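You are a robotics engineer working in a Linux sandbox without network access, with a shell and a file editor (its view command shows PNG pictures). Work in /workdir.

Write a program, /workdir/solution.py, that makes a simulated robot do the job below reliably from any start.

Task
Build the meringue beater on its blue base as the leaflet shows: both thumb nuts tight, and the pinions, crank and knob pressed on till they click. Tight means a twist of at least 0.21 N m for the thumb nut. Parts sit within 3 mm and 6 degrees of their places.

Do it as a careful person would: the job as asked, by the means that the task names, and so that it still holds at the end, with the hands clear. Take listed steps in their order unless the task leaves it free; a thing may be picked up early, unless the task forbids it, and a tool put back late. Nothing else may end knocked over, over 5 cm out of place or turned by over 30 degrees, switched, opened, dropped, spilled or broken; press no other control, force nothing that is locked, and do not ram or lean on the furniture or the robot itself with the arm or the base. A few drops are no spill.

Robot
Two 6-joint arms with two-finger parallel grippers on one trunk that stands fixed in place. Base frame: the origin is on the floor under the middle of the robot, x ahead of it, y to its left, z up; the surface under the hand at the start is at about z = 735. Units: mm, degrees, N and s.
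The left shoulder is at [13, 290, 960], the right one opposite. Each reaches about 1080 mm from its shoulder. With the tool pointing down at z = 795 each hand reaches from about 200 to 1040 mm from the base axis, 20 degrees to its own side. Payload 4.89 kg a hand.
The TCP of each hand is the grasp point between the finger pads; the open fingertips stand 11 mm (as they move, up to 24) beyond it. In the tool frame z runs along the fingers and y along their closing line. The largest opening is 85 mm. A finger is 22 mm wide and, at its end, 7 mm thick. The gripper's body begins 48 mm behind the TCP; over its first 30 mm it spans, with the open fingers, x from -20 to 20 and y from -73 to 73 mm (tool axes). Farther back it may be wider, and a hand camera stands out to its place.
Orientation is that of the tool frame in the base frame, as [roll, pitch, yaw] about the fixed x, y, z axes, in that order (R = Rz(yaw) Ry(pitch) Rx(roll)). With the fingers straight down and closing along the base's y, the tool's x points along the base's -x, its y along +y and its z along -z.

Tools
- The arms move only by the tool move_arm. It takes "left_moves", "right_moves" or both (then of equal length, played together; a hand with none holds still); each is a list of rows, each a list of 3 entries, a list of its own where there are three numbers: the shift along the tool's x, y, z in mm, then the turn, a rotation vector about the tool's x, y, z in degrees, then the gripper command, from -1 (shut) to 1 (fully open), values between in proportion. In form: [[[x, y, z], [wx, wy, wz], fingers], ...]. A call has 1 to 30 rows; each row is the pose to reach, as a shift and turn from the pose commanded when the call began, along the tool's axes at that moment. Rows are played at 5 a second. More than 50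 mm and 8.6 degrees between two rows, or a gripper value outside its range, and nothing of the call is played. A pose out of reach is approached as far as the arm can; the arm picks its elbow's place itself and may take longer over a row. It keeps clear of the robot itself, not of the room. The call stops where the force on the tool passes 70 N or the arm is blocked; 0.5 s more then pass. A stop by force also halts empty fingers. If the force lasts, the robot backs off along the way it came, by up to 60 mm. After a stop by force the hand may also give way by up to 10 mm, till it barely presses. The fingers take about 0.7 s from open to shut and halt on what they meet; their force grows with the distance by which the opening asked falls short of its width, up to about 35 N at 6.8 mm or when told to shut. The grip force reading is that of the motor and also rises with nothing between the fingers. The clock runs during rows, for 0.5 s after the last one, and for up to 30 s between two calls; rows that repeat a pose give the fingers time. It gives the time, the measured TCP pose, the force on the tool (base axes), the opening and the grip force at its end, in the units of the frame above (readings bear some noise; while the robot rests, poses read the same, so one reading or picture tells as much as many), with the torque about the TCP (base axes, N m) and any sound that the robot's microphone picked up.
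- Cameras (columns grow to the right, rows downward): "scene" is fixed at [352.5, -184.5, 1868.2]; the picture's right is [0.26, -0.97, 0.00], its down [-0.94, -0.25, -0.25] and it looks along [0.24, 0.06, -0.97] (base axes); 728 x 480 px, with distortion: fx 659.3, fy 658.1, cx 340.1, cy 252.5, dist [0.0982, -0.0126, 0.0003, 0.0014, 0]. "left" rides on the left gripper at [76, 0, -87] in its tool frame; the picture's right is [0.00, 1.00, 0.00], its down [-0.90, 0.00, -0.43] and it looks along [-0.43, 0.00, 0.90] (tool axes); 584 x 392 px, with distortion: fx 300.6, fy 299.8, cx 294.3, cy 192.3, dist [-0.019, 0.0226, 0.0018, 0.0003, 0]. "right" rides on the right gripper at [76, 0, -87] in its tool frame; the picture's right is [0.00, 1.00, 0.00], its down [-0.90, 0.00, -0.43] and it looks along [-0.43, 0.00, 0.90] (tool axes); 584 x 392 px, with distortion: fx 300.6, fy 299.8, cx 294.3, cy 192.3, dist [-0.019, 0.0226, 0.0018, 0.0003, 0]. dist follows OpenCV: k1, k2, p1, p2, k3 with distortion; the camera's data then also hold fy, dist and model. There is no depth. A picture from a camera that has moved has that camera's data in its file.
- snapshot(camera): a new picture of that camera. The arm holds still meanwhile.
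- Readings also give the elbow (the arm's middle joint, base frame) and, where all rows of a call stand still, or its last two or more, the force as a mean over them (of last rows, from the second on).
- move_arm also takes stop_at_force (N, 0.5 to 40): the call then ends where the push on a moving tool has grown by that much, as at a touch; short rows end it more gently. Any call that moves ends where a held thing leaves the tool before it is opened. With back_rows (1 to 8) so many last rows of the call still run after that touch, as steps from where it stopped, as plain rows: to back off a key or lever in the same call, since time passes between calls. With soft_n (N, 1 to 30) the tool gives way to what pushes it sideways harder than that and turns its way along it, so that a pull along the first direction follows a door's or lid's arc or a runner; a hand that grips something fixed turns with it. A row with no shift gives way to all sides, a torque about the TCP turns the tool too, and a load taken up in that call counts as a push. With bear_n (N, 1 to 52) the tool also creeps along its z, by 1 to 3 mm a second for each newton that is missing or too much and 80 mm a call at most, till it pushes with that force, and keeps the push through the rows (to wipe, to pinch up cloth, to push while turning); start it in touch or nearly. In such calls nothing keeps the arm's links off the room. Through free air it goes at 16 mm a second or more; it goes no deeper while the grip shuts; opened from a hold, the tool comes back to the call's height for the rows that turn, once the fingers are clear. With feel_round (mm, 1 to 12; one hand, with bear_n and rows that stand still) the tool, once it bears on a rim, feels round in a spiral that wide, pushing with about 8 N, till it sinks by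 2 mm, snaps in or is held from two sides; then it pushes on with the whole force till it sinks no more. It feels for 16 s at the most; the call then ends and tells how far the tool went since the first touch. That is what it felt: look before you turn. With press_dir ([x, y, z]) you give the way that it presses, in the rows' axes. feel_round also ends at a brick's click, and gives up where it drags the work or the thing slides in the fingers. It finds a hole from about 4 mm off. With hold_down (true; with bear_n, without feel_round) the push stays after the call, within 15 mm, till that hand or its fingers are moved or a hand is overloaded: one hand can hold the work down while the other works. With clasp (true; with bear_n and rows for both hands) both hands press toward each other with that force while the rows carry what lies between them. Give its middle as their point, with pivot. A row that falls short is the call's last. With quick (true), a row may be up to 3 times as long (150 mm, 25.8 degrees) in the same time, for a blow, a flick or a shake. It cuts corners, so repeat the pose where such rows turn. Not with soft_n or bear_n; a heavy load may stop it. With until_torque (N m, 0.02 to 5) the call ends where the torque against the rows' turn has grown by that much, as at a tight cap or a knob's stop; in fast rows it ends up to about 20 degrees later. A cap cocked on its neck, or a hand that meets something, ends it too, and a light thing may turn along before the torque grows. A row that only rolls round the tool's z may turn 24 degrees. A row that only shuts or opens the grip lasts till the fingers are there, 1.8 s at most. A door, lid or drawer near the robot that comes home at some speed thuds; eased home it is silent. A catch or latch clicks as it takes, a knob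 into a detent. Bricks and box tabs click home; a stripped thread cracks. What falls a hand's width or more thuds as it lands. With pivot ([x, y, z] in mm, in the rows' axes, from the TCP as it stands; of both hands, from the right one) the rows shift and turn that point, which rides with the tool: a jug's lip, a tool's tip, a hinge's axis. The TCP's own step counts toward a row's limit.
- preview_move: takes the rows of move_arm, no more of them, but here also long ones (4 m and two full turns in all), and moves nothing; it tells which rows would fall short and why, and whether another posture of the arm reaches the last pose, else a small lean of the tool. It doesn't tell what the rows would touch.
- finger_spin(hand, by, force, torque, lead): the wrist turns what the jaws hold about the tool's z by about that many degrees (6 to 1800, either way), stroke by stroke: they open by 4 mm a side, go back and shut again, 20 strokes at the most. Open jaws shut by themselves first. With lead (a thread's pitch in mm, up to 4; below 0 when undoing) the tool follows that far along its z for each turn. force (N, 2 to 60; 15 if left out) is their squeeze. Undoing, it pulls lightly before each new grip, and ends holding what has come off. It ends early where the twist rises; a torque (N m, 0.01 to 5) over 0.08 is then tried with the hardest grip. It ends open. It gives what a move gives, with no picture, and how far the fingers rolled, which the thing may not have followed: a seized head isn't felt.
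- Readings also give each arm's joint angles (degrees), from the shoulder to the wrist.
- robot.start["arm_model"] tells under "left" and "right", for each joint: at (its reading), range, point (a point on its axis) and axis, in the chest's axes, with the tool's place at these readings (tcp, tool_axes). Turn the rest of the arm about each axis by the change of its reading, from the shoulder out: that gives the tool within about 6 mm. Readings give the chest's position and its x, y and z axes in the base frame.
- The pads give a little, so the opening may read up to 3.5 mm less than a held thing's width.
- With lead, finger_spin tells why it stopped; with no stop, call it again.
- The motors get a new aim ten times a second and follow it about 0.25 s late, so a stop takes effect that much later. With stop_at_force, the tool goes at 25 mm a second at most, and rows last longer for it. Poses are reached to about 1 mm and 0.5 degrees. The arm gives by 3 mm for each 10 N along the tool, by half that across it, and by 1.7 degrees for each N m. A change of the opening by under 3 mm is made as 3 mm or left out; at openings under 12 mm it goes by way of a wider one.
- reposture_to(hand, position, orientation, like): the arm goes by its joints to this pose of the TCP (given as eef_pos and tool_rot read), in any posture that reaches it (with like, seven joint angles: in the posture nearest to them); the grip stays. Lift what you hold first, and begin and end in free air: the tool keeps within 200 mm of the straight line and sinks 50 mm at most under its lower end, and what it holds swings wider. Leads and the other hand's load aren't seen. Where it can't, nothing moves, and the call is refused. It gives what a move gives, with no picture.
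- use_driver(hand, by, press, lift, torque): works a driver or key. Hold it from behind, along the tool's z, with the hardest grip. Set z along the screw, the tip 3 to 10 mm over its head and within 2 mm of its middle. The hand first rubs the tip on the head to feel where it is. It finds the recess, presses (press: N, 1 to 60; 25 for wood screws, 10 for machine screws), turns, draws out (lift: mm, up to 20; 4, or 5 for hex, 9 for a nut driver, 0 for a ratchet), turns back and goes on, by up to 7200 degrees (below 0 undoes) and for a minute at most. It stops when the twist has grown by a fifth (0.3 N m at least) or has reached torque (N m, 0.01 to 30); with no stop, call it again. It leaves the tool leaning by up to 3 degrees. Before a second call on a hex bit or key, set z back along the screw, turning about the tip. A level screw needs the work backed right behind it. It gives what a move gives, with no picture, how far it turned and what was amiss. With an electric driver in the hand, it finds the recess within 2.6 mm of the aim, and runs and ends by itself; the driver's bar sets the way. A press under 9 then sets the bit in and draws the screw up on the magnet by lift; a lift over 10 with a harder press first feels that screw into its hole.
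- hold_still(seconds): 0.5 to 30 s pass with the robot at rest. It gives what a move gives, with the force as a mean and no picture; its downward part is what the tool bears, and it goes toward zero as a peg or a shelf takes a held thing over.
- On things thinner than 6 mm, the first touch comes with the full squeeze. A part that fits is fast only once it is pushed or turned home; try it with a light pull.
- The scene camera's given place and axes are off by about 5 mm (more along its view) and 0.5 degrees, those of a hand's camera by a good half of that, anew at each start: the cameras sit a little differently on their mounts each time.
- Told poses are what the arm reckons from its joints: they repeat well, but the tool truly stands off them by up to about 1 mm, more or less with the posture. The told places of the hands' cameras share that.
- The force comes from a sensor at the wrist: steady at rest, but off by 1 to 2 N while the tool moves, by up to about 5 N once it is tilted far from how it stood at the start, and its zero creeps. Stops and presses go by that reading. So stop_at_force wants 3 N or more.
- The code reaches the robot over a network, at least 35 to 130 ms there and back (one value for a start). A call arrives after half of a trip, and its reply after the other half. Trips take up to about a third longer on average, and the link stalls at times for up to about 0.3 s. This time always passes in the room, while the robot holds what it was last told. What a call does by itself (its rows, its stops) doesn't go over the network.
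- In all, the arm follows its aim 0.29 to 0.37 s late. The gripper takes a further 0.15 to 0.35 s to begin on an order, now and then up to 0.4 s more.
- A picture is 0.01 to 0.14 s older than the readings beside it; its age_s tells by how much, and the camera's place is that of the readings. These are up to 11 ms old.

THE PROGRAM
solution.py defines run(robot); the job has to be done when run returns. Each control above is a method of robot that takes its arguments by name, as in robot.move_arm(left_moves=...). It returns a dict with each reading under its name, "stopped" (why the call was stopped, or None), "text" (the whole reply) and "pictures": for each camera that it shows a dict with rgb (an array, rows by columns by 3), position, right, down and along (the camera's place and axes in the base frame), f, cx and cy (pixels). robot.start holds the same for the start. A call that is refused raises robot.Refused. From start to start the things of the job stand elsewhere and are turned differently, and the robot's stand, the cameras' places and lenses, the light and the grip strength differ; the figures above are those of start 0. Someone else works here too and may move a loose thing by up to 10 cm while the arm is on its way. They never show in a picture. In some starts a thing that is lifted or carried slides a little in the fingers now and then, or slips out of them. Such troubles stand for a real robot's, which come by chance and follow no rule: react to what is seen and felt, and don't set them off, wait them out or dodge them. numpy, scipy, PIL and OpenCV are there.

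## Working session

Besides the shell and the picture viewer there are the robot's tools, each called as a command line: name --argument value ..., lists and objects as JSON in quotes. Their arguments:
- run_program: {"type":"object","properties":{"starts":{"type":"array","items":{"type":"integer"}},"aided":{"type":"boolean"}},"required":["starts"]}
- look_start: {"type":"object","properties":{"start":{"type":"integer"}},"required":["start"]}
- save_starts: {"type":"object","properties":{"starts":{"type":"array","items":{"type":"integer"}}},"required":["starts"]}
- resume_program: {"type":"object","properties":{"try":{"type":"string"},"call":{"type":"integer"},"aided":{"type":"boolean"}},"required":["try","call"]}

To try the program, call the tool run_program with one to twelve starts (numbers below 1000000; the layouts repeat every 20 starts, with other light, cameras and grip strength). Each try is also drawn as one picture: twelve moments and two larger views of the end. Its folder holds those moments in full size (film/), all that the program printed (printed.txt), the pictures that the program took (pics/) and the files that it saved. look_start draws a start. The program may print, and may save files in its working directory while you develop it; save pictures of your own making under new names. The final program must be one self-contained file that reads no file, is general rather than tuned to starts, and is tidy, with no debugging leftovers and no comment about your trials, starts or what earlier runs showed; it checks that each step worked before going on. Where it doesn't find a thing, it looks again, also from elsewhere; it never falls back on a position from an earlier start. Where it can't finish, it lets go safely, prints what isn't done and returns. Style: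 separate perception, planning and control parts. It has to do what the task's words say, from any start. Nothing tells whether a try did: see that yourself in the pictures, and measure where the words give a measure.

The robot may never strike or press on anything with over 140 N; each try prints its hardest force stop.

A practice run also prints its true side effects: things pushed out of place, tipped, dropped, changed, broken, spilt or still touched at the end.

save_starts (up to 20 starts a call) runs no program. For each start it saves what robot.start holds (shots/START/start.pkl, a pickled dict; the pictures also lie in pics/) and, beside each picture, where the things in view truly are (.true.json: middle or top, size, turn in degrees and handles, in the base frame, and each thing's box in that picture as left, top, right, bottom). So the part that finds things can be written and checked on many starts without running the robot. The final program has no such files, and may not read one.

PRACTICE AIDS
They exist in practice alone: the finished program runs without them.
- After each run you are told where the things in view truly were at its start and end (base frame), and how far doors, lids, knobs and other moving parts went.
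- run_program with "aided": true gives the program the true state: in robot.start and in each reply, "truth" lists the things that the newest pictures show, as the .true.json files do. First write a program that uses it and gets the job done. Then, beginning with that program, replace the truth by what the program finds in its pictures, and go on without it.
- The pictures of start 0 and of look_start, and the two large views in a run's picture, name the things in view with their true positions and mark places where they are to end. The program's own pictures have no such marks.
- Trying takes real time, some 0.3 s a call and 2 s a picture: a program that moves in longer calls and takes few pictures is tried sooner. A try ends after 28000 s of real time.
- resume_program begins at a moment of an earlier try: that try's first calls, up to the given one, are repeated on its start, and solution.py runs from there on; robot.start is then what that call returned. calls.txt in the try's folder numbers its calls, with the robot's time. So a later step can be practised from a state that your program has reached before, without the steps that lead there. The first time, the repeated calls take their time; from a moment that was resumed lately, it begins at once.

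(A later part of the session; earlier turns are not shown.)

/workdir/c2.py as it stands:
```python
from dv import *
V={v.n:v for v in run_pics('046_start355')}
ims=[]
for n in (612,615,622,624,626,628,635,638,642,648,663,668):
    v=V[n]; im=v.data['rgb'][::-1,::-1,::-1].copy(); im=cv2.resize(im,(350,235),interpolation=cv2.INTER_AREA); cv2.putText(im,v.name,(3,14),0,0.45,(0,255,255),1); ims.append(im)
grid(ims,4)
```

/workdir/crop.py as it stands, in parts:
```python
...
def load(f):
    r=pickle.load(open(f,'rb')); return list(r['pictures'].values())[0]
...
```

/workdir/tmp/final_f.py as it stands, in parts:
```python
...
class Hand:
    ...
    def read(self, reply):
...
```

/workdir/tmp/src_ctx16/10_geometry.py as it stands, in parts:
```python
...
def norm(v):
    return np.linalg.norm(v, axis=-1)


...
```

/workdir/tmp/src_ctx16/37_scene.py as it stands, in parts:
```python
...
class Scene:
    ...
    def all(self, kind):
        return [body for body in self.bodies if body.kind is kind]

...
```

run_program --starts '[400,401,402,403,404,405,406,407,408,409,410,412]'

```text
start 400: the program ran to its end; ended at 1486 s after 530 calls; force stops 0; side effects: none; picture: runs/050_start400/film.png
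truly, at the start (base frame, mm): beater base middle [681.0, -56.0, 829.0], turned -89.0 degrees; beater jar middle [477.0, 150.0, 791.0], turned 88.0 degrees; jar seal middle [720.0, 151.0, 741.0], turned -96.0 degrees; gear deck middle [731.0, -306.0, 752.0], turned -93.0 degrees; beater whisk middle [577.0, 204.0, 752.0], turned -123.0 degrees; red drive gear middle [525.0, -447.0, 763.0], turned 151.0 degrees; gear bridge middle [615.0, -304.0, 754.0], turned -90.0 degrees; brass pinion middle [578.0, 68.0, 743.0], turned 165.0 degrees; brass pinion middle [565.0, -131.0, 743.0], turned 48.0 degrees; thumb nut middle [572.0, 160.0, 743.0], turned -10.0 degrees; thumb nut middle [521.0, -8.0, 743.0], turned 145.0 degrees; beater crank middle [410.0, -201.0, 744.0], turned 50.0 degrees; wooden crank knob middle [816.0, 394.0, 746.0], turned -92.0 degrees; bridge rest middle [609.0, -304.0, 743.0], turned -90.0 degrees; gear block middle [537.0, -225.0, 744.0], turned -90.0 degrees; whisk rack middle [685.0, 305.0, 800.0], turned -90.0 degrees
truly, at the end (base frame, mm): beater base middle [680.0, -55.0, 829.0], turned -89.0 degrees; beater jar middle [681.0, -56.0, 806.0], turned 57.0 degrees; gear deck middle [680.0, -56.0, 884.0], turned -89.0 degrees; beater whisk middle [668.0, -76.0, 829.0], turned 0.0 degrees; beater whisk middle [667.0, -34.0, 829.0], turned -133.0 degrees; red drive gear middle [700.0, -56.0, 897.0], turned 167.0 degrees; gear bridge middle [691.0, -55.0, 904.0], turned -89.0 degrees; brass pinion middle [667.0, -34.0, 891.0], turned 141.0 degrees; brass pinion middle [668.0, -76.0, 891.0], turned 100.0 degrees; thumb nut middle [679.0, 27.0, 915.0], turned -29.0 degrees; thumb nut middle [682.0, -137.0, 915.0], turned 171.0 degrees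; beater crank middle [701.0, -79.0, 924.0], turned -88.0 degrees; wooden crank knob middle [702.0, -104.0, 937.0], turned 155.0 degrees
Trouble: the fingers met something on their way in.
The beater is built.

start 401: the program ran to its end; ended at 1490 s after 519 calls; force stops 0; side effects: none; picture: runs/050_start401/film.png
truly, at the start (base frame, mm): beater base middle [760.0, -109.0, 829.0], turned -90.0 degrees; beater jar middle [588.0, 114.0, 791.0], turned 51.0 degrees; jar seal middle [673.0, 345.0, 741.0], turned 0.0 degrees; gear deck middle [845.0, -336.0, 752.0], turned -87.0 degrees; beater whisk middle [902.0, 261.0, 805.0], turned 164.0 degrees; beater whisk middle [721.0, 367.0, 753.0], turned -66.0 degrees; red drive gear middle [556.0, -164.0, 763.0], turned -176.0 degrees; gear bridge middle [731.0, -340.0, 754.0], turned -90.0 degrees; brass pinion middle [655.0, -335.0, 743.0], turned 164.0 degrees; brass pinion middle [548.0, -66.0, 743.0], turned -99.0 degrees; thumb nut middle [872.0, -55.0, 743.0], turned 76.0 degrees; thumb nut middle [561.0, -284.0, 743.0], turned 29.0 degrees; beater crank middle [487.0, -275.0, 744.0], turned -76.0 degrees; wooden crank knob middle [840.0, 58.0, 746.0], turned 135.0 degrees; gear block middle [637.0, -275.0, 744.0], turned -90.0 degrees; bridge rest middle [725.0, -340.0, 743.0], turned -90.0 degrees
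truly, at the end (base frame, mm): beater base middle [760.0, -109.0, 829.0], turned -89.0 degrees; beater jar middle [760.0, -110.0, 806.0], turned 24.0 degrees; gear deck middle [760.0, -110.0, 884.0], turned -89.0 degrees; beater whisk middle [748.0, -89.0, 829.0], turned 169.0 degrees; beater whisk middle [749.0, -131.0, 829.0], turned -148.0 degrees; red drive gear middle [780.0, -109.0, 897.0], turned 167.0 degrees; gear bridge middle [772.0, -109.0, 904.0], turned -89.0 degrees; brass pinion middle [749.0, -131.0, 891.0], turned -85.0 degrees; brass pinion middle [748.0, -89.0, 891.0], turned -149.0 degrees; thumb nut middle [761.0, -191.0, 915.0], turned 64.0 degrees; thumb nut middle [759.0, -27.0, 915.0], turned 10.0 degrees; beater crank middle [780.0, -132.0, 924.0], turned -90.0 degrees; wooden crank knob middle [781.0, -157.0, 938.0], turned -151.0 degrees
The beater is built.

start 402: the program ran to its end; ended at 1335 s after 453 calls; force stops 0; side effects: none; picture: runs/050_start402/film.png
truly, at the start (base frame, mm): beater base middle [823.0, -26.0, 829.0], turned -89.0 degrees; beater jar middle [716.0, 166.0, 791.0], turned -84.0 degrees; jar seal middle [887.0, 164.0, 741.0], turned -93.0 degrees; gear deck middle [890.0, -285.0, 752.0], turned -90.0 degrees; beater whisk middle [923.0, 236.0, 805.0], turned -117.0 degrees; beater whisk middle [733.0, 262.0, 805.0], turned -87.0 degrees; red drive gear middle [607.0, -424.0, 763.0], turned 162.0 degrees; gear bridge middle [774.0, -271.0, 754.0], turned -78.0 degrees; brass pinion middle [555.0, 74.0, 743.0], turned -98.0 degrees; brass pinion middle [710.0, 67.0, 743.0], turned 72.0 degrees; thumb nut middle [616.0, 8.0, 743.0], turned 83.0 degrees; thumb nut middle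 [694.0, -82.0, 743.0], turned 106.0 degrees; beater crank middle [594.0, -49.0, 744.0], turned -158.0 degrees; wooden crank knob middle [497.0, 185.0, 746.0], turned -154.0 degrees; gear block middle [687.0, -225.0, 744.0], turned -90.0 degrees; bridge rest middle [769.0, -272.0, 743.0], turned -78.0 degrees
truly, at the end (base frame, mm): beater base middle [822.0, -26.0, 829.0], turned -89.0 degrees; beater jar middle [822.0, -26.0, 806.0], turned -111.0 degrees; jar seal middle [822.0, -26.0, 861.0], turned -176.0 degrees; gear deck middle [822.0, -27.0, 884.0], turned -89.0 degrees; beater whisk middle [810.0, -47.0, 829.0], turned -165.0 degrees; beater whisk middle [810.0, -6.0, 829.0], turned -93.0 degrees; red drive gear middle [842.0, -27.0, 897.0], turned -179.0 degrees; gear bridge middle [833.0, -27.0, 904.0], turned -89.0 degrees; brass pinion middle [810.0, -6.0, 891.0], turned -136.0 degrees; brass pinion middle [810.0, -47.0, 891.0], turned 118.0 degrees; thumb nut middle [821.0, 56.0, 915.0], turned 133.0 degrees; thumb nut middle [823.0, -108.0, 915.0], turned 173.0 degrees; beater crank middle [842.0, -51.0, 924.0], turned -90.0 degrees; wooden crank knob middle [842.0, -77.0, 936.0], turned 149.0 degrees
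The beater is built.

start 403: the program ran to its end; ended at 1301 s after 459 calls; force stops 0; side effects: none; picture: runs/050_start403/film.png
truly, at the start (base frame, mm): beater base middle [679.0, -57.0, 829.0], turned -90.0 degrees; beater jar middle [547.0, 397.0, 791.0], turned 25.0 degrees; jar seal middle [693.0, 143.0, 741.0], turned -105.0 degrees; gear deck middle [739.0, -307.0, 752.0], turned -95.0 degrees; beater whisk middle [771.0, 184.0, 805.0], turned -127.0 degrees; beater whisk middle [785.0, 18.0, 805.0], turned 3.0 degrees; red drive gear middle [451.0, -176.0, 763.0], turned 151.0 degrees; gear bridge middle [631.0, -290.0, 754.0], turned -90.0 degrees; brass pinion middle [451.0, -100.0, 743.0], turned 104.0 degrees; brass pinion middle [498.0, 190.0, 743.0], turned -110.0 degrees; thumb nut middle [555.0, -359.0, 743.0], turned 159.0 degrees; thumb nut middle [543.0, -20.0, 743.0], turned 30.0 degrees; beater crank middle [453.0, -278.0, 744.0], turned 41.0 degrees; wooden crank knob middle [328.0, 49.0, 746.0], turned 116.0 degrees; whisk rack middle [685.0, 305.0, 800.0], turned -90.0 degrees; bridge rest middle [625.0, -290.0, 743.0], turned -90.0 degrees
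truly, at the end (base frame, mm): beater base middle [679.0, -57.0, 829.0], turned -90.0 degrees; beater jar middle [678.0, -58.0, 806.0], turned -38.0 degrees; jar seal middle [678.0, -57.0, 860.0], turned -132.0 degrees; gear deck middle [679.0, -57.0, 884.0], turned -90.0 degrees; beater whisk middle [667.0, -36.0, 829.0], turned -112.0 degrees; beater whisk middle [667.0, -78.0, 829.0], turned 33.0 degrees; red drive gear middle [699.0, -58.0, 897.0], turned 179.0 degrees; gear bridge middle [690.0, -57.0, 904.0], turned -90.0 degrees; brass pinion middle [667.0, -78.0, 891.0], turned 45.0 degrees; brass pinion middle [667.0, -36.0, 891.0], turned -124.0 degrees; thumb nut middle [679.0, 25.0, 915.0], turned 107.0 degrees; thumb nut middle [678.0, -139.0, 915.0], turned 55.0 degrees; beater crank middle [698.0, -82.0, 924.0], turned -91.0 degrees; wooden crank knob middle [697.0, -107.0, 936.0], turned -165.0 degrees
Trouble: the deck has moved.
The beater is built.

start 404: the program ran to its end; ended at 1322 s after 469 calls; force stops 0; side effects: none; picture: runs/050_start404/film.png
truly, at the start (base frame, mm): beater base middle [700.0, -33.0, 829.0], turned -91.0 degrees; beater jar middle [513.0, 371.0, 791.0], turned 79.0 degrees; jar seal middle [679.0, 190.0, 741.0], turned -88.0 degrees; gear deck middle [737.0, -310.0, 752.0], turned -85.0 degrees; beater whisk middle [490.0, 217.0, 805.0], turned 7.0 degrees; beater whisk middle [695.0, 372.0, 805.0], turned -41.0 degrees; red drive gear middle [447.0, -35.0, 763.0], turned 51.0 degrees; gear bridge middle [615.0, -298.0, 754.0], turned -84.0 degrees; brass pinion middle [461.0, -156.0, 743.0], turned 165.0 degrees; brass pinion middle [531.0, 143.0, 743.0], turned -9.0 degrees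; thumb nut middle [420.0, -211.0, 743.0], turned -52.0 degrees; thumb nut middle [462.0, -336.0, 743.0], turned 21.0 degrees; beater crank middle [570.0, -51.0, 744.0], turned 33.0 degrees; wooden crank knob middle [568.0, 23.0, 746.0], turned -5.0 degrees; bridge rest middle [610.0, -299.0, 743.0], turned -84.0 degrees; gear block middle [537.0, -225.0, 744.0], turned -90.0 degrees
truly, at the end (base frame, mm): beater base middle [700.0, -33.0, 829.0], turned -91.0 degrees; beater jar middle [700.0, -34.0, 806.0], turned 36.0 degrees; jar seal middle [700.0, -34.0, 860.0], turned -98.0 degrees; gear deck middle [700.0, -33.0, 884.0], turned -91.0 degrees; beater whisk middle [689.0, -12.0, 829.0], turned -11.0 degrees; beater whisk middle [688.0, -54.0, 829.0], turned -145.0 degrees; red drive gear middle [720.0, -34.0, 897.0], turned 15.0 degrees; gear bridge middle [711.0, -34.0, 904.0], turned -91.0 degrees; brass pinion middle [688.0, -54.0, 891.0], turned 125.0 degrees; brass pinion middle [689.0, -12.0, 891.0], turned -28.0 degrees; thumb nut middle [698.0, -115.0, 915.0], turned -1.0 degrees; thumb nut middle [702.0, 49.0, 915.0], turned 10.0 degrees; beater crank middle [720.0, -58.0, 924.0], turned -89.0 degrees; wooden crank knob middle [720.0, -84.0, 937.0], turned 73.0 degrees
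The beater is built.

start 405: the program ran to its end; ended at 1397 s after 485 calls; force stops 0; side effects: none; picture: runs/050_start405/film.png
truly, at the start (base frame, mm): beater base middle [806.0, -86.0, 829.0], turned -83.0 degrees; beater jar middle [647.0, 317.0, 791.0], turned 111.0 degrees; jar seal middle [835.0, 111.0, 741.0], turned -99.0 degrees; gear deck middle [888.0, -359.0, 752.0], turned -84.0 degrees; beater whisk middle [710.0, 170.0, 805.0], turned -161.0 degrees; beater whisk middle [878.0, 35.0, 759.0], turned 52.0 degrees; red drive gear middle [516.0, -167.0, 763.0], turned 131.0 degrees; gear bridge middle [781.0, -340.0, 754.0], turned -90.0 degrees; brass pinion middle [694.0, -72.0, 743.0], turned -25.0 degrees; brass pinion middle [607.0, -138.0, 743.0], turned 130.0 degrees; thumb nut middle [648.0, -388.0, 743.0], turned 168.0 degrees; thumb nut middle [580.0, -39.0, 743.0], turned 38.0 degrees; beater crank middle [575.0, -287.0, 744.0], turned 88.0 degrees; wooden crank knob middle [670.0, 92.0, 746.0], turned 74.0 degrees; gear block middle [687.0, -275.0, 744.0], turned -90.0 degrees; whisk rack middle [835.0, 255.0, 800.0], turned -90.0 degrees
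truly, at the end (base frame, mm): beater base middle [806.0, -86.0, 829.0], turned -83.0 degrees; beater jar middle [806.0, -86.0, 806.0], turned 71.0 degrees; gear deck middle [806.0, -86.0, 884.0], turned -83.0 degrees; beater whisk middle [792.0, -67.0, 829.0], turned -167.0 degrees; beater whisk middle [797.0, -109.0, 829.0], turned -27.0 degrees; red drive gear middle [825.0, -84.0, 897.0], turned 128.0 degrees; gear bridge middle [816.0, -84.0, 904.0], turned -83.0 degrees; brass pinion middle [797.0, -109.0, 891.0], turned -65.0 degrees; brass pinion middle [792.0, -67.0, 891.0], turned 159.0 degrees; thumb nut middle [795.0, -5.0, 915.0], turned -144.0 degrees; thumb nut middle [816.0, -167.0, 915.0], turned -73.0 degrees; beater crank middle [828.0, -107.0, 924.0], turned -81.0 degrees; wooden crank knob middle [832.0, -132.0, 937.0], turned -172.0 degrees
The beater is built.

start 406: the program ran to its end; ended at 1463 s after 525 calls; force stops 0; side effects: none; picture: runs/050_start406/film.png
truly, at the start (base frame, mm): beater base middle [768.0, -48.0, 829.0], turned -144.0 degrees; beater jar middle [700.0, 138.0, 791.0], turned -90.0 degrees; jar seal middle [840.0, 151.0, 741.0], turned -96.0 degrees; gear deck middle [840.0, -285.0, 752.0], turned -90.0 degrees; beater whisk middle [697.0, 286.0, 805.0], turned -106.0 degrees; beater whisk middle [708.0, 385.0, 805.0], turned 117.0 degrees; red drive gear middle [519.0, -230.0, 763.0], turned 137.0 degrees; gear bridge middle [731.0, -290.0, 754.0], turned -90.0 degrees; brass pinion middle [583.0, -94.0, 743.0], turned -179.0 degrees; brass pinion middle [637.0, 294.0, 743.0], turned 56.0 degrees; thumb nut middle [512.0, -93.0, 743.0], turned -149.0 degrees; thumb nut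 middle [529.0, 17.0, 743.0], turned 1.0 degrees; beater crank middle [571.0, -355.0, 744.0], turned 76.0 degrees; wooden crank knob middle [551.0, 180.0, 746.0], turned -138.0 degrees; bridge rest middle [725.0, -290.0, 743.0], turned -90.0 degrees; gear block middle [637.0, -225.0, 744.0], turned -90.0 degrees
truly, at the end (base frame, mm): beater base middle [768.0, -48.0, 829.0], turned -144.0 degrees; beater jar middle [768.0, -48.0, 806.0], turned -100.0 degrees; jar seal middle [769.0, -49.0, 860.0], turned 147.0 degrees; gear deck middle [768.0, -48.0, 884.0], turned -144.0 degrees; beater whisk middle [779.0, -27.0, 829.0], turned -56.0 degrees; beater whisk middle [744.0, -51.0, 829.0], turned 151.0 degrees; red drive gear middle [780.0, -64.0, 897.0], turned 81.0 degrees; gear bridge middle [775.0, -57.0, 904.0], turned -144.0 degrees; brass pinion middle [744.0, -51.0, 891.0], turned -139.0 degrees; brass pinion middle [779.0, -27.0, 891.0], turned 64.0 degrees; thumb nut middle [835.0, 0.0, 915.0], turned 169.0 degrees; thumb nut middle [702.0, -96.0, 915.0], turned -3.0 degrees; beater crank middle [761.0, -78.0, 924.0], turned -144.0 degrees; wooden crank knob middle [741.0, -93.0, 938.0], turned 154.0 degrees
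Trouble: the deck has moved.
Trouble: the deck slipped out of the fingers.
Trouble: the crank slipped out of the fingers.
The beater is built.

start 407: the program ran to its end; ended at 1301 s after 462 calls; force stops 0; side effects: none; picture: runs/050_start407/film.png
truly, at the start (base frame, mm): beater base middle [762.0, -101.0, 829.0], turned 170.0 degrees; beater jar middle [454.0, 202.0, 791.0], turned 58.0 degrees; jar seal middle [763.0, 97.0, 741.0], turned -6.0 degrees; gear deck middle [836.0, -299.0, 752.0], turned -86.0 degrees; beater whisk middle [805.0, 375.0, 805.0], turned -165.0 degrees; beater whisk middle [598.0, 8.0, 805.0], turned 146.0 degrees; red drive gear middle [598.0, -400.0, 763.0], turned -153.0 degrees; gear bridge middle [707.0, -349.0, 754.0], turned -88.0 degrees; brass pinion middle [686.0, 195.0, 743.0], turned 157.0 degrees; brass pinion middle [534.0, -252.0, 743.0], turned -104.0 degrees; thumb nut middle [551.0, -173.0, 743.0], turned -75.0 degrees; thumb nut middle [555.0, -121.0, 743.0], turned -63.0 degrees; beater crank middle [603.0, -188.0, 744.0], turned -87.0 degrees; wooden crank knob middle [617.0, 277.0, 746.0], turned 68.0 degrees; gear block middle [637.0, -275.0, 744.0], turned -90.0 degrees; bridge rest middle [702.0, -349.0, 743.0], turned -88.0 degrees
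truly, at the end (base frame, mm): beater base middle [762.0, -101.0, 829.0], turned 170.0 degrees; beater jar middle [762.0, -100.0, 806.0], turned 18.0 degrees; gear deck middle [763.0, -101.0, 884.0], turned 170.0 degrees; beater whisk middle [745.0, -86.0, 829.0], turned 84.0 degrees; beater whisk middle [786.0, -93.0, 829.0], turned -176.0 degrees; red drive gear middle [759.0, -121.0, 897.0], turned -54.0 degrees; gear bridge middle [761.0, -112.0, 904.0], turned 170.0 degrees; brass pinion middle [745.0, -86.0, 891.0], turned 171.0 degrees; brass pinion middle [786.0, -93.0, 891.0], turned -132.0 degrees; thumb nut middle [682.0, -87.0, 915.0], turned -103.0 degrees; thumb nut middle [843.0, -115.0, 915.0], turned -170.0 degrees; beater crank middle [736.0, -117.0, 924.0], turned 172.0 degrees; wooden crank knob middle [711.0, -113.0, 937.0], turned 156.0 degrees
The beater is built.

start 408: the program ran to its end; ended at 1366 s after 479 calls; force stops 0; side effects: none; picture: runs/050_start408/film.png
truly, at the start (base frame, mm): beater base middle [820.0, -95.0, 829.0], turned -92.0 degrees; beater jar middle [546.0, 107.0, 791.0], turned 22.0 degrees; jar seal middle [873.0, 111.0, 741.0], turned -91.0 degrees; gear deck middle [890.0, -335.0, 752.0], turned -90.0 degrees; beater whisk middle [877.0, 112.0, 805.0], turned 58.0 degrees; beater whisk middle [769.0, 57.0, 805.0], turned 30.0 degrees; red drive gear middle [613.0, -119.0, 763.0], turned -94.0 degrees; gear bridge middle [778.0, -359.0, 754.0], turned -87.0 degrees; brass pinion middle [740.0, 127.0, 743.0], turned -106.0 degrees; brass pinion middle [929.0, -198.0, 743.0], turned -66.0 degrees; thumb nut middle [622.0, 8.0, 743.0], turned -78.0 degrees; thumb nut middle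 [695.0, -352.0, 743.0], turned -87.0 degrees; beater crank middle [550.0, -404.0, 744.0], turned 9.0 degrees; wooden crank knob middle [928.0, -46.0, 746.0], turned 8.0 degrees; whisk rack middle [835.0, 255.0, 800.0], turned -90.0 degrees; gear block middle [687.0, -275.0, 744.0], turned -90.0 degrees
truly, at the end (base frame, mm): beater base middle [821.0, -95.0, 829.0], turned -92.0 degrees; beater jar middle [821.0, -95.0, 806.0], turned 6.0 degrees; jar seal middle [821.0, -95.0, 860.0], turned 61.0 degrees; gear deck middle [821.0, -95.0, 884.0], turned -92.0 degrees; beater whisk middle [809.0, -115.0, 829.0], turned 29.0 degrees; beater whisk middle [810.0, -73.0, 829.0], turned 76.0 degrees; red drive gear middle [841.0, -96.0, 897.0], turned -105.0 degrees; gear bridge middle [833.0, -95.0, 904.0], turned -92.0 degrees; brass pinion middle [811.0, -73.0, 891.0], turned -96.0 degrees; brass pinion middle [809.0, -115.0, 891.0], turned -45.0 degrees; thumb nut middle [823.0, -13.0, 915.0], turned -129.0 degrees; thumb nut middle [818.0, -177.0, 915.0], turned 47.0 degrees; beater crank middle [841.0, -120.0, 924.0], turned -91.0 degrees; wooden crank knob middle [840.0, -145.0, 937.0], turned -155.0 degrees
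The beater is built.

start 409: the program ran to its end; ended at 1309 s after 472 calls; force stops 0; side effects: none; picture: runs/050_start409/film.png
truly, at the start (base frame, mm): beater base middle [811.0, -37.0, 829.0], turned -80.0 degrees; beater jar middle [523.0, 71.0, 791.0], turned 25.0 degrees; jar seal middle [754.0, 163.0, 741.0], turned -91.0 degrees; gear deck middle [836.0, -302.0, 752.0], turned 85.0 degrees; beater whisk middle [681.0, 56.0, 805.0], turned 113.0 degrees; beater whisk middle [607.0, 338.0, 805.0], turned 139.0 degrees; red drive gear middle [641.0, -146.0, 763.0], turned 88.0 degrees; gear bridge middle [715.0, -299.0, 754.0], turned -89.0 degrees; brass pinion middle [649.0, 38.0, 743.0], turned 136.0 degrees; brass pinion middle [593.0, -41.0, 743.0], turned 153.0 degrees; thumb nut middle [552.0, -199.0, 743.0], turned -2.0 degrees; thumb nut middle [493.0, -146.0, 743.0], turned 168.0 degrees; beater crank middle [619.0, -360.0, 744.0], turned -32.0 degrees; wooden crank knob middle [450.0, 207.0, 746.0], turned 44.0 degrees; gear block middle [637.0, -225.0, 744.0], turned -90.0 degrees; bridge rest middle [710.0, -299.0, 743.0], turned -89.0 degrees
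truly, at the end (base frame, mm): beater base middle [811.0, -38.0, 829.0], turned -80.0 degrees; beater jar middle [811.0, -39.0, 806.0], turned 23.0 degrees; jar seal middle [811.0, -39.0, 860.0], turned -81.0 degrees; gear deck middle [811.0, -38.0, 884.0], turned -80.0 degrees; beater whisk middle [796.0, -19.0, 829.0], turned 108.0 degrees; beater whisk middle [803.0, -61.0, 829.0], turned 80.0 degrees; red drive gear middle [830.0, -35.0, 897.0], turned 9.0 degrees; gear bridge middle [822.0, -36.0, 904.0], turned -80.0 degrees; brass pinion middle [803.0, -61.0, 891.0], turned -167.0 degrees; brass pinion middle [796.0, -19.0, 891.0], turned 102.0 degrees; thumb nut middle [826.0, -118.0, 915.0], turned -87.0 degrees; thumb nut middle [797.0, 43.0, 915.0], turned -120.0 degrees; beater crank middle [834.0, -58.0, 924.0], turned -80.0 degrees; wooden crank knob middle [838.0, -84.0, 937.0], turned -97.0 degrees
The beater is built.

start 410: the program ran to its end; ended at 1509 s after 534 calls; force stops 0; side effects: none; picture: runs/050_start410/film.png
truly, at the start (base frame, mm): beater base middle [654.0, -58.0, 829.0], turned -91.0 degrees; beater jar middle [575.0, 158.0, 791.0], turned -88.0 degrees; jar seal middle [745.0, 157.0, 741.0], turned -97.0 degrees; gear deck middle [738.0, -290.0, 752.0], turned -86.0 degrees; beater whisk middle [763.0, 336.0, 805.0], turned -19.0 degrees; beater whisk middle [817.0, 218.0, 805.0], turned 123.0 degrees; red drive gear middle [429.0, -380.0, 763.0], turned -58.0 degrees; gear bridge middle [623.0, -293.0, 754.0], turned -90.0 degrees; brass pinion middle [771.0, 18.0, 743.0], turned -7.0 degrees; brass pinion middle [551.0, -9.0, 743.0], turned -47.0 degrees; thumb nut middle [416.0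, 202.0, 743.0], turned -32.0 degrees; thumb nut middle [421.0, -203.0, 743.0], turned 62.0 degrees; beater crank middle [502.0, -339.0, 744.0], turned -85.0 degrees; wooden crank knob middle [532.0, -145.0, 746.0], turned -107.0 degrees; whisk rack middle [685.0, 305.0, 800.0], turned -90.0 degrees; gear block middle [537.0, -225.0, 744.0], turned -90.0 degrees
truly, at the end (base frame, mm): beater base middle [654.0, -58.0, 829.0], turned -91.0 degrees; beater jar middle [654.0, -58.0, 806.0], turned -148.0 degrees; jar seal middle [653.0, -58.0, 860.0], turned -171.0 degrees; gear deck middle [655.0, -58.0, 884.0], turned -91.0 degrees; beater whisk middle [643.0, -79.0, 829.0], turned -124.0 degrees; beater whisk middle [644.0, -37.0, 829.0], turned 99.0 degrees; red drive gear middle [675.0, -59.0, 897.0], turned -62.0 degrees; gear bridge middle [666.0, -58.0, 904.0], turned -91.0 degrees; brass pinion middle [644.0, -37.0, 891.0], turned 35.0 degrees; brass pinion middle [643.0, -79.0, 891.0], turned -60.0 degrees; thumb nut middle [656.0, 24.0, 915.0], turned -34.0 degrees; thumb nut middle [653.0, -140.0, 915.0], turned 119.0 degrees; beater crank middle [674.0, -83.0, 924.0], turned -93.0 degrees; wooden crank knob middle [672.0, -108.0, 936.0], turned 179.0 degrees
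Trouble: the fingers missed the jar.
The beater is built.

start 412: the program ran to its end; ended at 1349 s after 476 calls; force stops 0; side effects: none; picture: runs/050_start412/film.png
truly, at the start (base frame, mm): beater base middle [682.0, -56.0, 829.0], turned -87.0 degrees; beater jar middle [468.0, 53.0, 791.0], turned 98.0 degrees; jar seal middle [744.0, 152.0, 741.0], turned -102.0 degrees; gear deck middle [738.0, -295.0, 752.0], turned -94.0 degrees; beater whisk middle [464.0, 276.0, 805.0], turned -80.0 degrees; beater whisk middle [667.0, 191.0, 805.0], turned 107.0 degrees; red drive gear middle [401.0, -252.0, 763.0], turned -173.0 degrees; gear bridge middle [615.0, -290.0, 754.0], turned -93.0 degrees; brass pinion middle [788.0, -82.0, 743.0], turned -123.0 degrees; brass pinion middle [512.0, -83.0, 743.0], turned 50.0 degrees; thumb nut middle [559.0, 54.0, 743.0], turned -89.0 degrees; thumb nut middle [380.0, -92.0, 743.0], turned 124.0 degrees; beater crank middle [478.0, -317.0, 744.0], turned 7.0 degrees; wooden crank knob middle [484.0, 402.0, 746.0], turned 22.0 degrees; whisk rack middle [685.0, 305.0, 800.0], turned -90.0 degrees; gear block middle [537.0, -225.0, 744.0], turned -90.0 degrees
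truly, at the end (base frame, mm): beater base middle [682.0, -56.0, 829.0], turned -87.0 degrees; beater jar middle [682.0, -56.0, 806.0], turned 84.0 degrees; jar seal middle [682.0, -56.0, 860.0], turned 177.0 degrees; gear deck middle [682.0, -55.0, 884.0], turned -87.0 degrees; beater whisk middle [669.0, -34.0, 829.0], turned -102.0 degrees; beater whisk middle [671.0, -76.0, 829.0], turned 94.0 degrees; red drive gear middle [702.0, -55.0, 897.0], turned -116.0 degrees; gear bridge middle [693.0, -55.0, 904.0], turned -87.0 degrees; brass pinion middle [671.0, -76.0, 891.0], turned 178.0 degrees; brass pinion middle [669.0, -34.0, 891.0], turned 102.0 degrees; thumb nut middle [686.0, -138.0, 915.0], turned 26.0 degrees; thumb nut middle [677.0, 26.0, 915.0], turned 97.0 degrees; beater crank middle [703.0, -79.0, 924.0], turned -86.0 degrees; wooden crank knob middle [705.0, -104.0, 936.0], turned 96.0 degrees
Trouble: the knob cannot be taken that way.
The beater is built.
```

```bash
cd /workdir; cat c1.py; cmp solution.py tmp/final_f.py && echo same
```

```text
from dv import *
ims=[]
for run,c in (('046_start351',(847,-104,860)),('046_start367',(763,-101,860))):
    V=run_pics(run); c=np.array(c,float)
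    sc=[]
    for v in V[len(V)//3:]:
        d=c-v.eye; el=np.degrees(np.arcsin(-d[2]/np.linalg.norm(d)))
        u=v.project(c)
        if (c-v.eye)@v.camera[:3,2]>50 and 40<u[0]<544 and 30<u[1]<300: sc.append((el+np.linalg.norm(d)/40,v))
    sc.sort(key=lambda t:t[0])
    for s,v in sc[:4]: ims.append(show(v,[],half=110,size=260,c=c,label=run[-3:]))
grid(ims,4)
V=run_pics('046_start355'); print(' '.join(v.name for v in V))
same
```

```bash
cd /workdir && sed -e "s/^for run,c in .*/for run,c in (('050_start400',(681,-56,860)),('050_start401',(760,-110,860)),('050_start405',(806,-86,860)),('050_start407',(762,-100,860))):/" -e '$d' -e 's/size=260/size=300/' c1.py > c2.py && python3 c2.py
```

```text
(no output)
```

View /workdir/tmp/a.png

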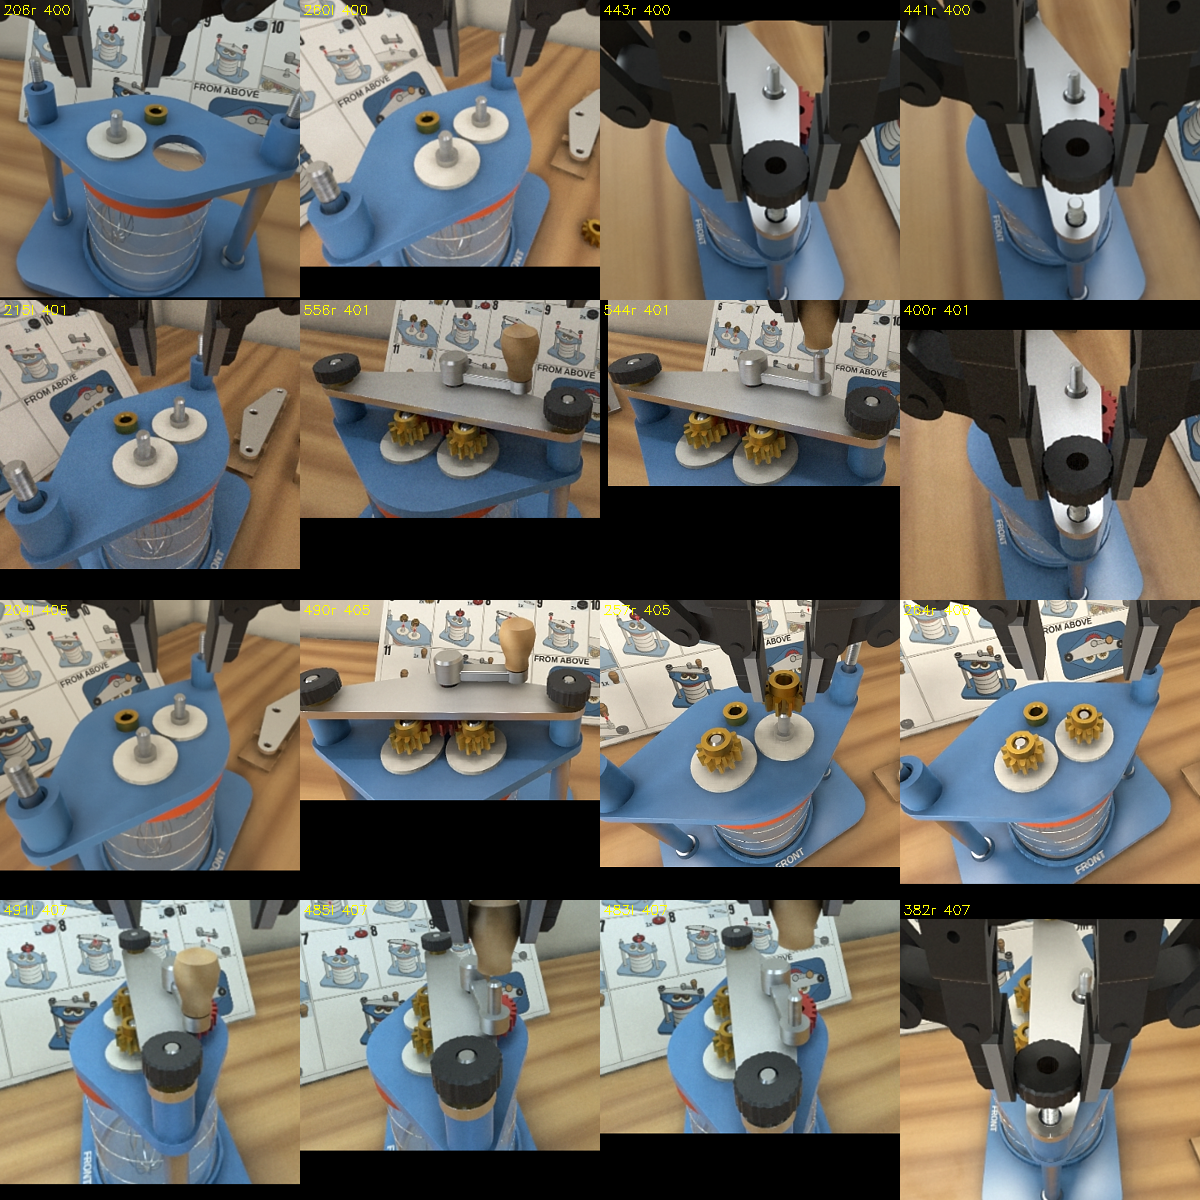

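View /workdir/runs/050_start406/film.png

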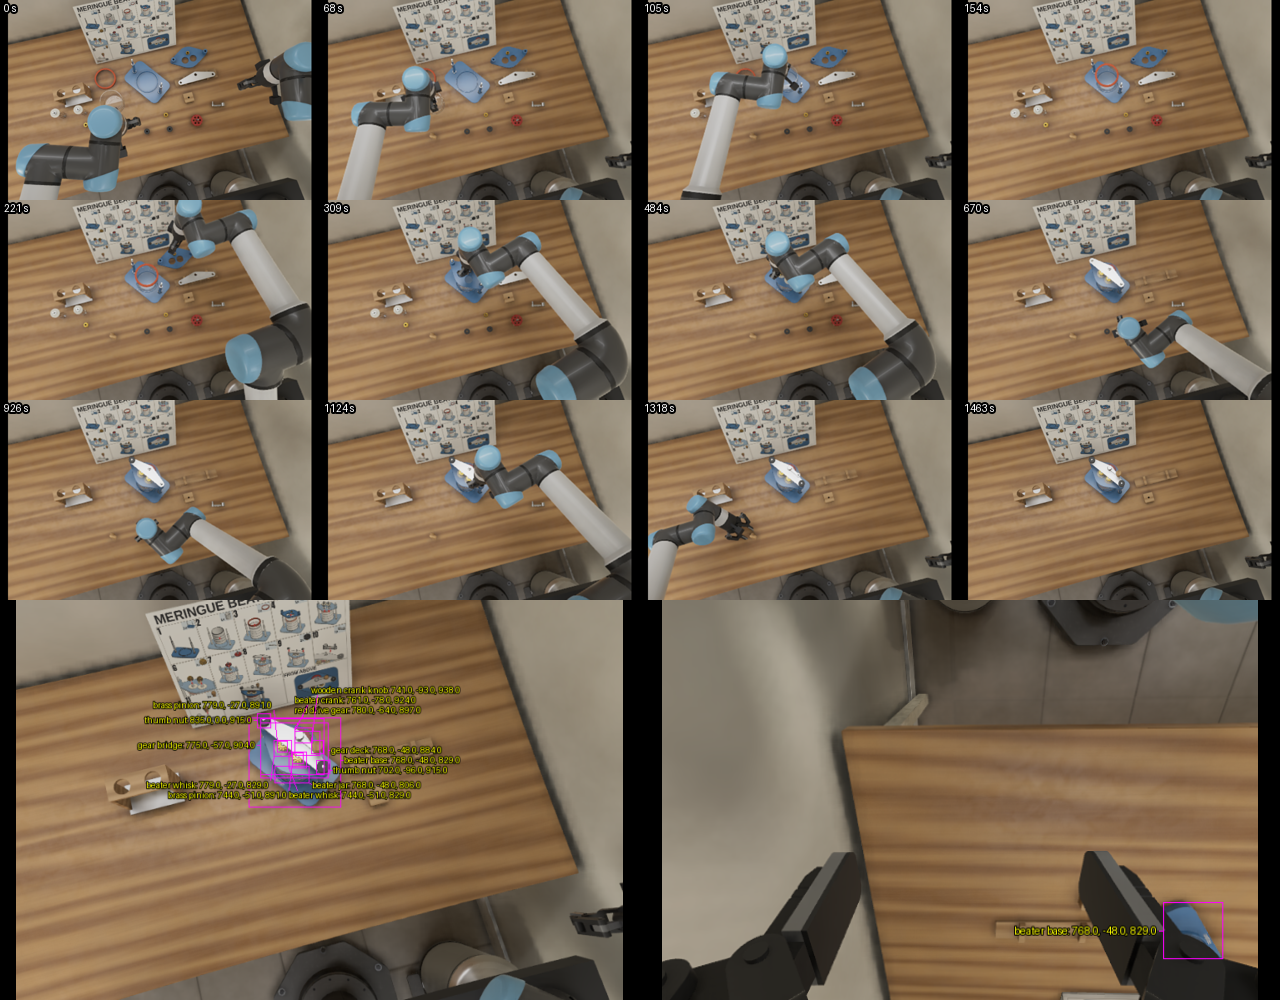

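```bash
cd /workdir && cat > m1.py <<'E'
import numpy as np
R={400:((680,-55,-89),(681,-56),(680,-56),(700,-56),(701,-79,924,-88),(702,-104,937)),
401:((760,-109,-89),(760,-110),(760,-110),(780,-109),(780,-132,924,-90),(781,-157,938)),
402:((822,-26,-89),(822,-26),(822,-27),(842,-27),(842,-51,924,-90),(842,-77,936)),
403:((679,-57,-90),(678,-58),(679,-57),(699,-58),(698,-82,924,-91),(697,-107,936)),
404:((700,-33,-91),(700,-34),(700,-33),(720,-34),(720,-58,924,-89),(720,-84,937)),
405:((806,-86,-83),(806,-86),(806,-86),(825,-84),(828,-107,924,-81),(832,-132,937)),
406:((768,-48,-144),(768,-48),(768,-48),(780,-64),(761,-78,924,-144),(741,-93,938)),
407:((762,-101,170),(762,-100),(763,-101),(759,-121),(736,-117,924,172),(711,-113,937)),
408:((821,-95,-92),(821,-95),(821,-95),(841,-96),(841,-120,924,-91),(840,-145,937)),
409:((811,-38,-80),(811,-39),(811,-38),(830,-35),(834,-58,924,-80),(838,-84,937)),
410:((654,-58,-91),(654,-58),(655,-58),(675,-59),(674,-83,924,-93),(672,-108,936)),
412:((682,-56,-87),(682,-56),(682,-55),(702,-55),(703,-79,924,-86),(705,-104,936))}
np.set_printoptions(precision=1,suppress=True)
for k,(b,j,d,g,c,n) in R.items():
    a=np.radians(b[2]); M=np.array([[np.cos(a),np.sin(a)],[-np.sin(a),np.cos(a)]]); L=lambda p:M@(np.array(p[:2])-b[:2])
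    e=np.r_[L(n)-(48,19.7),n[2]-938]; ec=np.r_[L(c)-(23,19.7),c[2]-924]
    print(k,'gear',L(g)-(0,19.7),'crank',ec,c[3]-b[2],'knob',e,round(np.linalg.norm(e),1),'vs crank',round(np.linalg.norm(e-ec),1))
E
python3 m1.py; cat jd.py; python3 jd.py 043
```

```text
400 gear [1.3 0.3] crank [1.4 0.9 0. ] 1 knob [ 1.4  1.4 -1. ] 2.2 vs crank 1.1
401 gear [0.3 0.3] crank [ 0.3 -0.1  0. ] -1 knob [0.4 0.5 0. ] 0.6 vs crank 0.6
402 gear [1.3 0.3] crank [ 2.3 -0.1  0. ] -1 knob [ 3.3 -0.6 -2. ] 3.9 vs crank 2.3
403 gear [1.  0.3] crank [ 2.  -0.7  0. ] -1 knob [ 2.  -1.7 -2. ] 3.3 vs crank 2.2
404 gear [0.7 0.3] crank [1.6 0.7 0. ] 2 knob [ 2.6  1.2 -1. ] 3.1 vs crank 1.5
405 gear [ 0.3 -0.6] crank [ 0.5 -0.4  0. ] 2 knob [ 0.8  0.5 -1. ] 1.4 vs crank 1.4
406 gear [-0.3  0.3] crank [0.3 0.5 0. ] 0 knob [0.3 0.8 0. ] 0.9 vs crank 0.4
407 gear [-0.5  0.5] crank [-0.2  0.6  0. ] 2 knob [ 0.1  1.  -1. ] 1.4 vs crank 1.1
408 gear [0.3 0.3] crank [1.3 1.2 0. ] 1 knob [ 1.3  1.  -1. ] 1.9 vs crank 1.0
409 gear [ 0.3 -0.5] crank [ 0.7 -0.5  0. ] 0 knob [ 2.  -1.1 -1. ] 2.5 vs crank 1.7
410 gear [0.6 1.3] crank [1.6 0.7 0. ] -2 knob [ 1.7 -0.8 -2. ] 2.7 vs crank 2.5
412 gear [0.  0.3] crank [1.1 0.1 0. ] 1 knob [ 1.1  0.8 -2. ] 2.4 vs crank 2.1
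import pickle,glob,sys,numpy as np
for d in sorted(glob.glob(f'runs/{sys.argv[1]}*')):
    L={}
    for f in sorted(glob.glob(d+'/p*.pkl')):
        r=pickle.load(open(f,'rb')); now={}
        for t in r['truth'] or []: now.setdefault(t['name'],[]).append(t)
            if len(v)>=len(L.get(k,(0,[]))[1]): L[k]=(f[-7:-4],v)
    b=L['beater base'][1][0]; n,(s,)=L['jar seal']
    print(d[5:],'seal',n,np.subtract(s['centre'],b['centre']),'tilts',{k.split()[-1]:[t['tilt'] for t in v] for k,(n,v) in L.items() if max(t['tilt'] for t in v)>1 and 'leaflet' not in k})
043_start320 seal 141 [ 0.  0. 31.] tilts {}
043_start321 seal 121 [ 0. -1. 31.] tilts {'gear': [2], 'crank': [2], 'knob': [2]}
043_start322 seal 112 [ 0.  0. 31.] tilts {'gear': [2], 'crank': [2], 'knob': [2]}
043_start323 seal 115 [-1.  0. 31.] tilts {'gear': [2], 'crank': [2], 'knob': [2]}
043_start324 seal 131 [ 1.  0. 31.] tilts {}
043_start325 seal 142 [ 0.  0. 31.] tilts {'gear': [2], 'crank': [2], 'knob': [2]}
043_start326 seal 142 [ 1.  1. 31.] tilts {}
043_start327 seal 131 [ 1.  1. 31.] tilts {}
043_start328 seal 128 [ 0.  1. 31.] tilts {'gear': [3], 'crank': [3], 'knob': [3]}
043_start329 seal 114 [ 0. -1. 31.] tilts {'crank': [2], 'knob': [2]}
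043_start330 seal 119 [ 0.  0. 32.] tilts {'gear': [2], 'crank': [2], 'knob': [2]}
043_start331 seal 138 [ 0.  0. 31.] tilts {'gear': [2], 'crank': [2], 'knob': [2]}
```

```bash
cd /workdir; cat > m2.py <<'E'
import pickle,glob,numpy as np
np.set_printoptions(precision=2,suppress=True,linewidth=150)
rows=[]
for d in sorted(glob.glob('runs/0[234]*_start*')):
    fs=sorted(glob.glob(d+'/p[0-9]*.pkl'))
    if not fs or 'built' not in open(d+'/printed.txt').read(): continue
    L={}
    for f in fs[-2:]:
        for t in pickle.load(open(f,'rb'))['truth'] or []: L[t['name']]=t
    need=('beater base','gear deck','gear bridge','beater crank','wooden crank knob')
    if not all(k in L for k in need): continue
    b=L['beater base']; a=np.radians(b['yaw']); M=np.array([[np.cos(a),np.sin(a)],[-np.sin(a),np.cos(a)]])
    f=lambda k:M@(np.array(L[k]['centre'][:2])-b['centre'][:2])
    kn=np.r_[f('wooden crank knob')-(48,19.7),L['wooden crank knob']['centre'][2]-938]
    if np.linalg.norm(kn)>8: continue
    rows.append(np.r_[f('gear deck'),f('gear bridge')-(0,11.7),kn,L['beater crank']['tilt'],(L['beater crank']['yaw']-b['yaw']+180)%360-180])
A=np.array(rows); print(len(A)); print('deck xy, bridge xy, knob xyz, tilt, yaw'); print(A.mean(0)); print(A.std(0))
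X=np.c_[A[:,0],A[:,2],np.ones(len(A))]
for n,c in (('knob x',4),('knob z',6),('tilt',7)): print(n,'= deck_x, bridge_x, const',np.linalg.lstsq(X,A[:,c],rcond=None)[0])
for lo,hi in ((-3,-0.5),(-0.5,0.3),(0.3,3)):
    m=(A[:,2]>lo)&(A[:,2]<=hi); n=np.linalg.norm(A[m,4:7],axis=1); print('bridge x in',lo,hi,m.sum(),A[m,4:8].mean(0),'dist',n.mean().round(2),n.max().round(2))
print('over 3:',(np.linalg.norm(A[:,4:7],axis=1)>3).mean())
E
python3 m2.py; sed -n '/^def refit_host/,$p' src/37_scene.py
```

```text
39
deck xy, bridge xy, knob xyz, tilt, yaw
[-0.02  0.13 -0.22 -0.16  1.51  0.3  -1.31  1.9   0.08]
[0.42 0.52 0.52 0.48 0.88 1.32 0.69 0.78 1.42]
knob x = deck_x, bridge_x, const [-0.6   1.17  1.76]
knob z = deck_x, bridge_x, const [ 0.95 -0.5  -1.4 ]
tilt = deck_x, bridge_x, const [-1.12  0.73  2.04]
bridge x in -3 -0.5 13 [ 1.04  0.56 -1.08  1.62] dist 1.97 3.36
bridge x in -0.5 0.3 21 [ 1.55  0.2  -1.38  1.9 ] dist 2.65 4.94
bridge x in 0.3 3 5 [ 2.58  0.01 -1.6   2.6 ] dist 3.09 4.26
over 3: 0.3076923076923077
def refit_host(scene, step, pictures):
    """Fits the part on which a step's part is centred, taking it to stand level on its own seat."""
    body = scene.built[step.host]
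    body.pose = shift(*body.pose[:2, 3], scene.seat(STEP_NAMED[step.host])[2, 3]) @ turn(z=heading(body.pose))
    if body.kind is CRANK and len(pictures) > 1:
        body.pose = search(CRANK, body.pose, pictures, scene.others(body), 1.5, spins=np.arange(0, 360, 3))[0]
    body.pose = refit_built(scene, body, pictures, np.array([1, 1, 0.3, 0.3, 0.3, 6 if body.kind is CRANK else 0.5]))


def find_seat(scene, step, pictures):
    """Brings the beater, and in it the place for a step's part, up to date. Returns whether it is there."""
    before = scene.seat(step)
    if not track_beater(scene, pictures):
        return False
    if step.host and step.name not in scene.built:
        refit_host(scene, step, pictures)
    change, sight = (scene.seat(step) - before)[:3, 3], unit(before[:3, 3] - pictures[0].eye)
    if len(pictures) == 1 and sight[2] > -0.7 and norm(change) < 4:     # one flat view tells little about distance
        scene.move_beater(shift(*(-(change @ sight) * sight)))
    return True


def shows_built(scene, step, pictures):
    """Whether the pictures show a step's part on the beater. Where they do, its pose is brought up to date."""
    body = scene.built[step.name]
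    before, body.pose = body.pose, refit_built(scene, body, pictures, np.array([1, 1, 2, 1, 1, 2]))
    others = scene.others(body)
    if min(support(body.kind, body.pose, pictures, others), colour_share(body.kind, body.pose, pictures, others)) > 0.2:
        return True
    body.pose = before
    return False


def sits_well(scene, step, slack):
    """Whether a step's part is in its place, at most `slack` too high."""
    T = scene.built[step.name].pose
    x, y, z = (T - scene.seat(step))[:3, 3]
    return np.hypot(x, y) < 4 and -4.5 < z < slack and tilt(T) < 6


def seen_in_hand(picture, kind, held, grip_point):
    """The pose in the tool frame of a held part. It changes only where the picture clearly shows
    that the part has slid or swung between the pads."""
    T, across = picture.tool @ held, picture.tool[:3, 1]
    centre, down = apply(T, grip_point), -unit(UP - across * across[2])
    slides = np.array([a * down + b * np.cross(down, across) for a in np.arange(-3, 10.1, 0.5) for b in range(-5, 6)])
    far = [shift(*(way * down)) @ T for way in (12, 18)]
    swung = [about(centre, turn(*(angle * across))) @ T for angle in (-20, -14, -9, -5, 5, 9, 14, 20)]
    options = [(support(kind, T, [picture]) + 0.08, T)]
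    for poses, play, doubt in (([T], (0.05, 0.01), 0), (far, (1.0, 0.5), 0.08), (swung, (0.05, 1.5), 0.15)):
        guesses = []
        for guess in poses:
            scores = edge_scores(picture, kind, guess, (), slides, 0.8, 300)[0] - 0.01 * norm(slides)
            guesses.append((scores.max(), shift(*slides[scores.argmax()]) @ guess))
        guess = max(guesses, key=lambda option: option[0])[1]
        fitted = fit([Body(kind, guess)], [picture], np.array([0.8, 0.2, 0.8, *play, 0.05]),
                     reaches=(3, 2, 1.5, 1.5), axes=picture.tool[:3, :3], centre=centre) @ guess
        if apply(inverse(picture.tool) @ fitted, kind.shape.skin)[:, 2].min() < fingertip(picture.opening):
            options.append((support(kind, fitted, [picture]) - doubt, fitted))
    return inverse(picture.tool) @ max(options, key=lambda option: option[0])[1]
```

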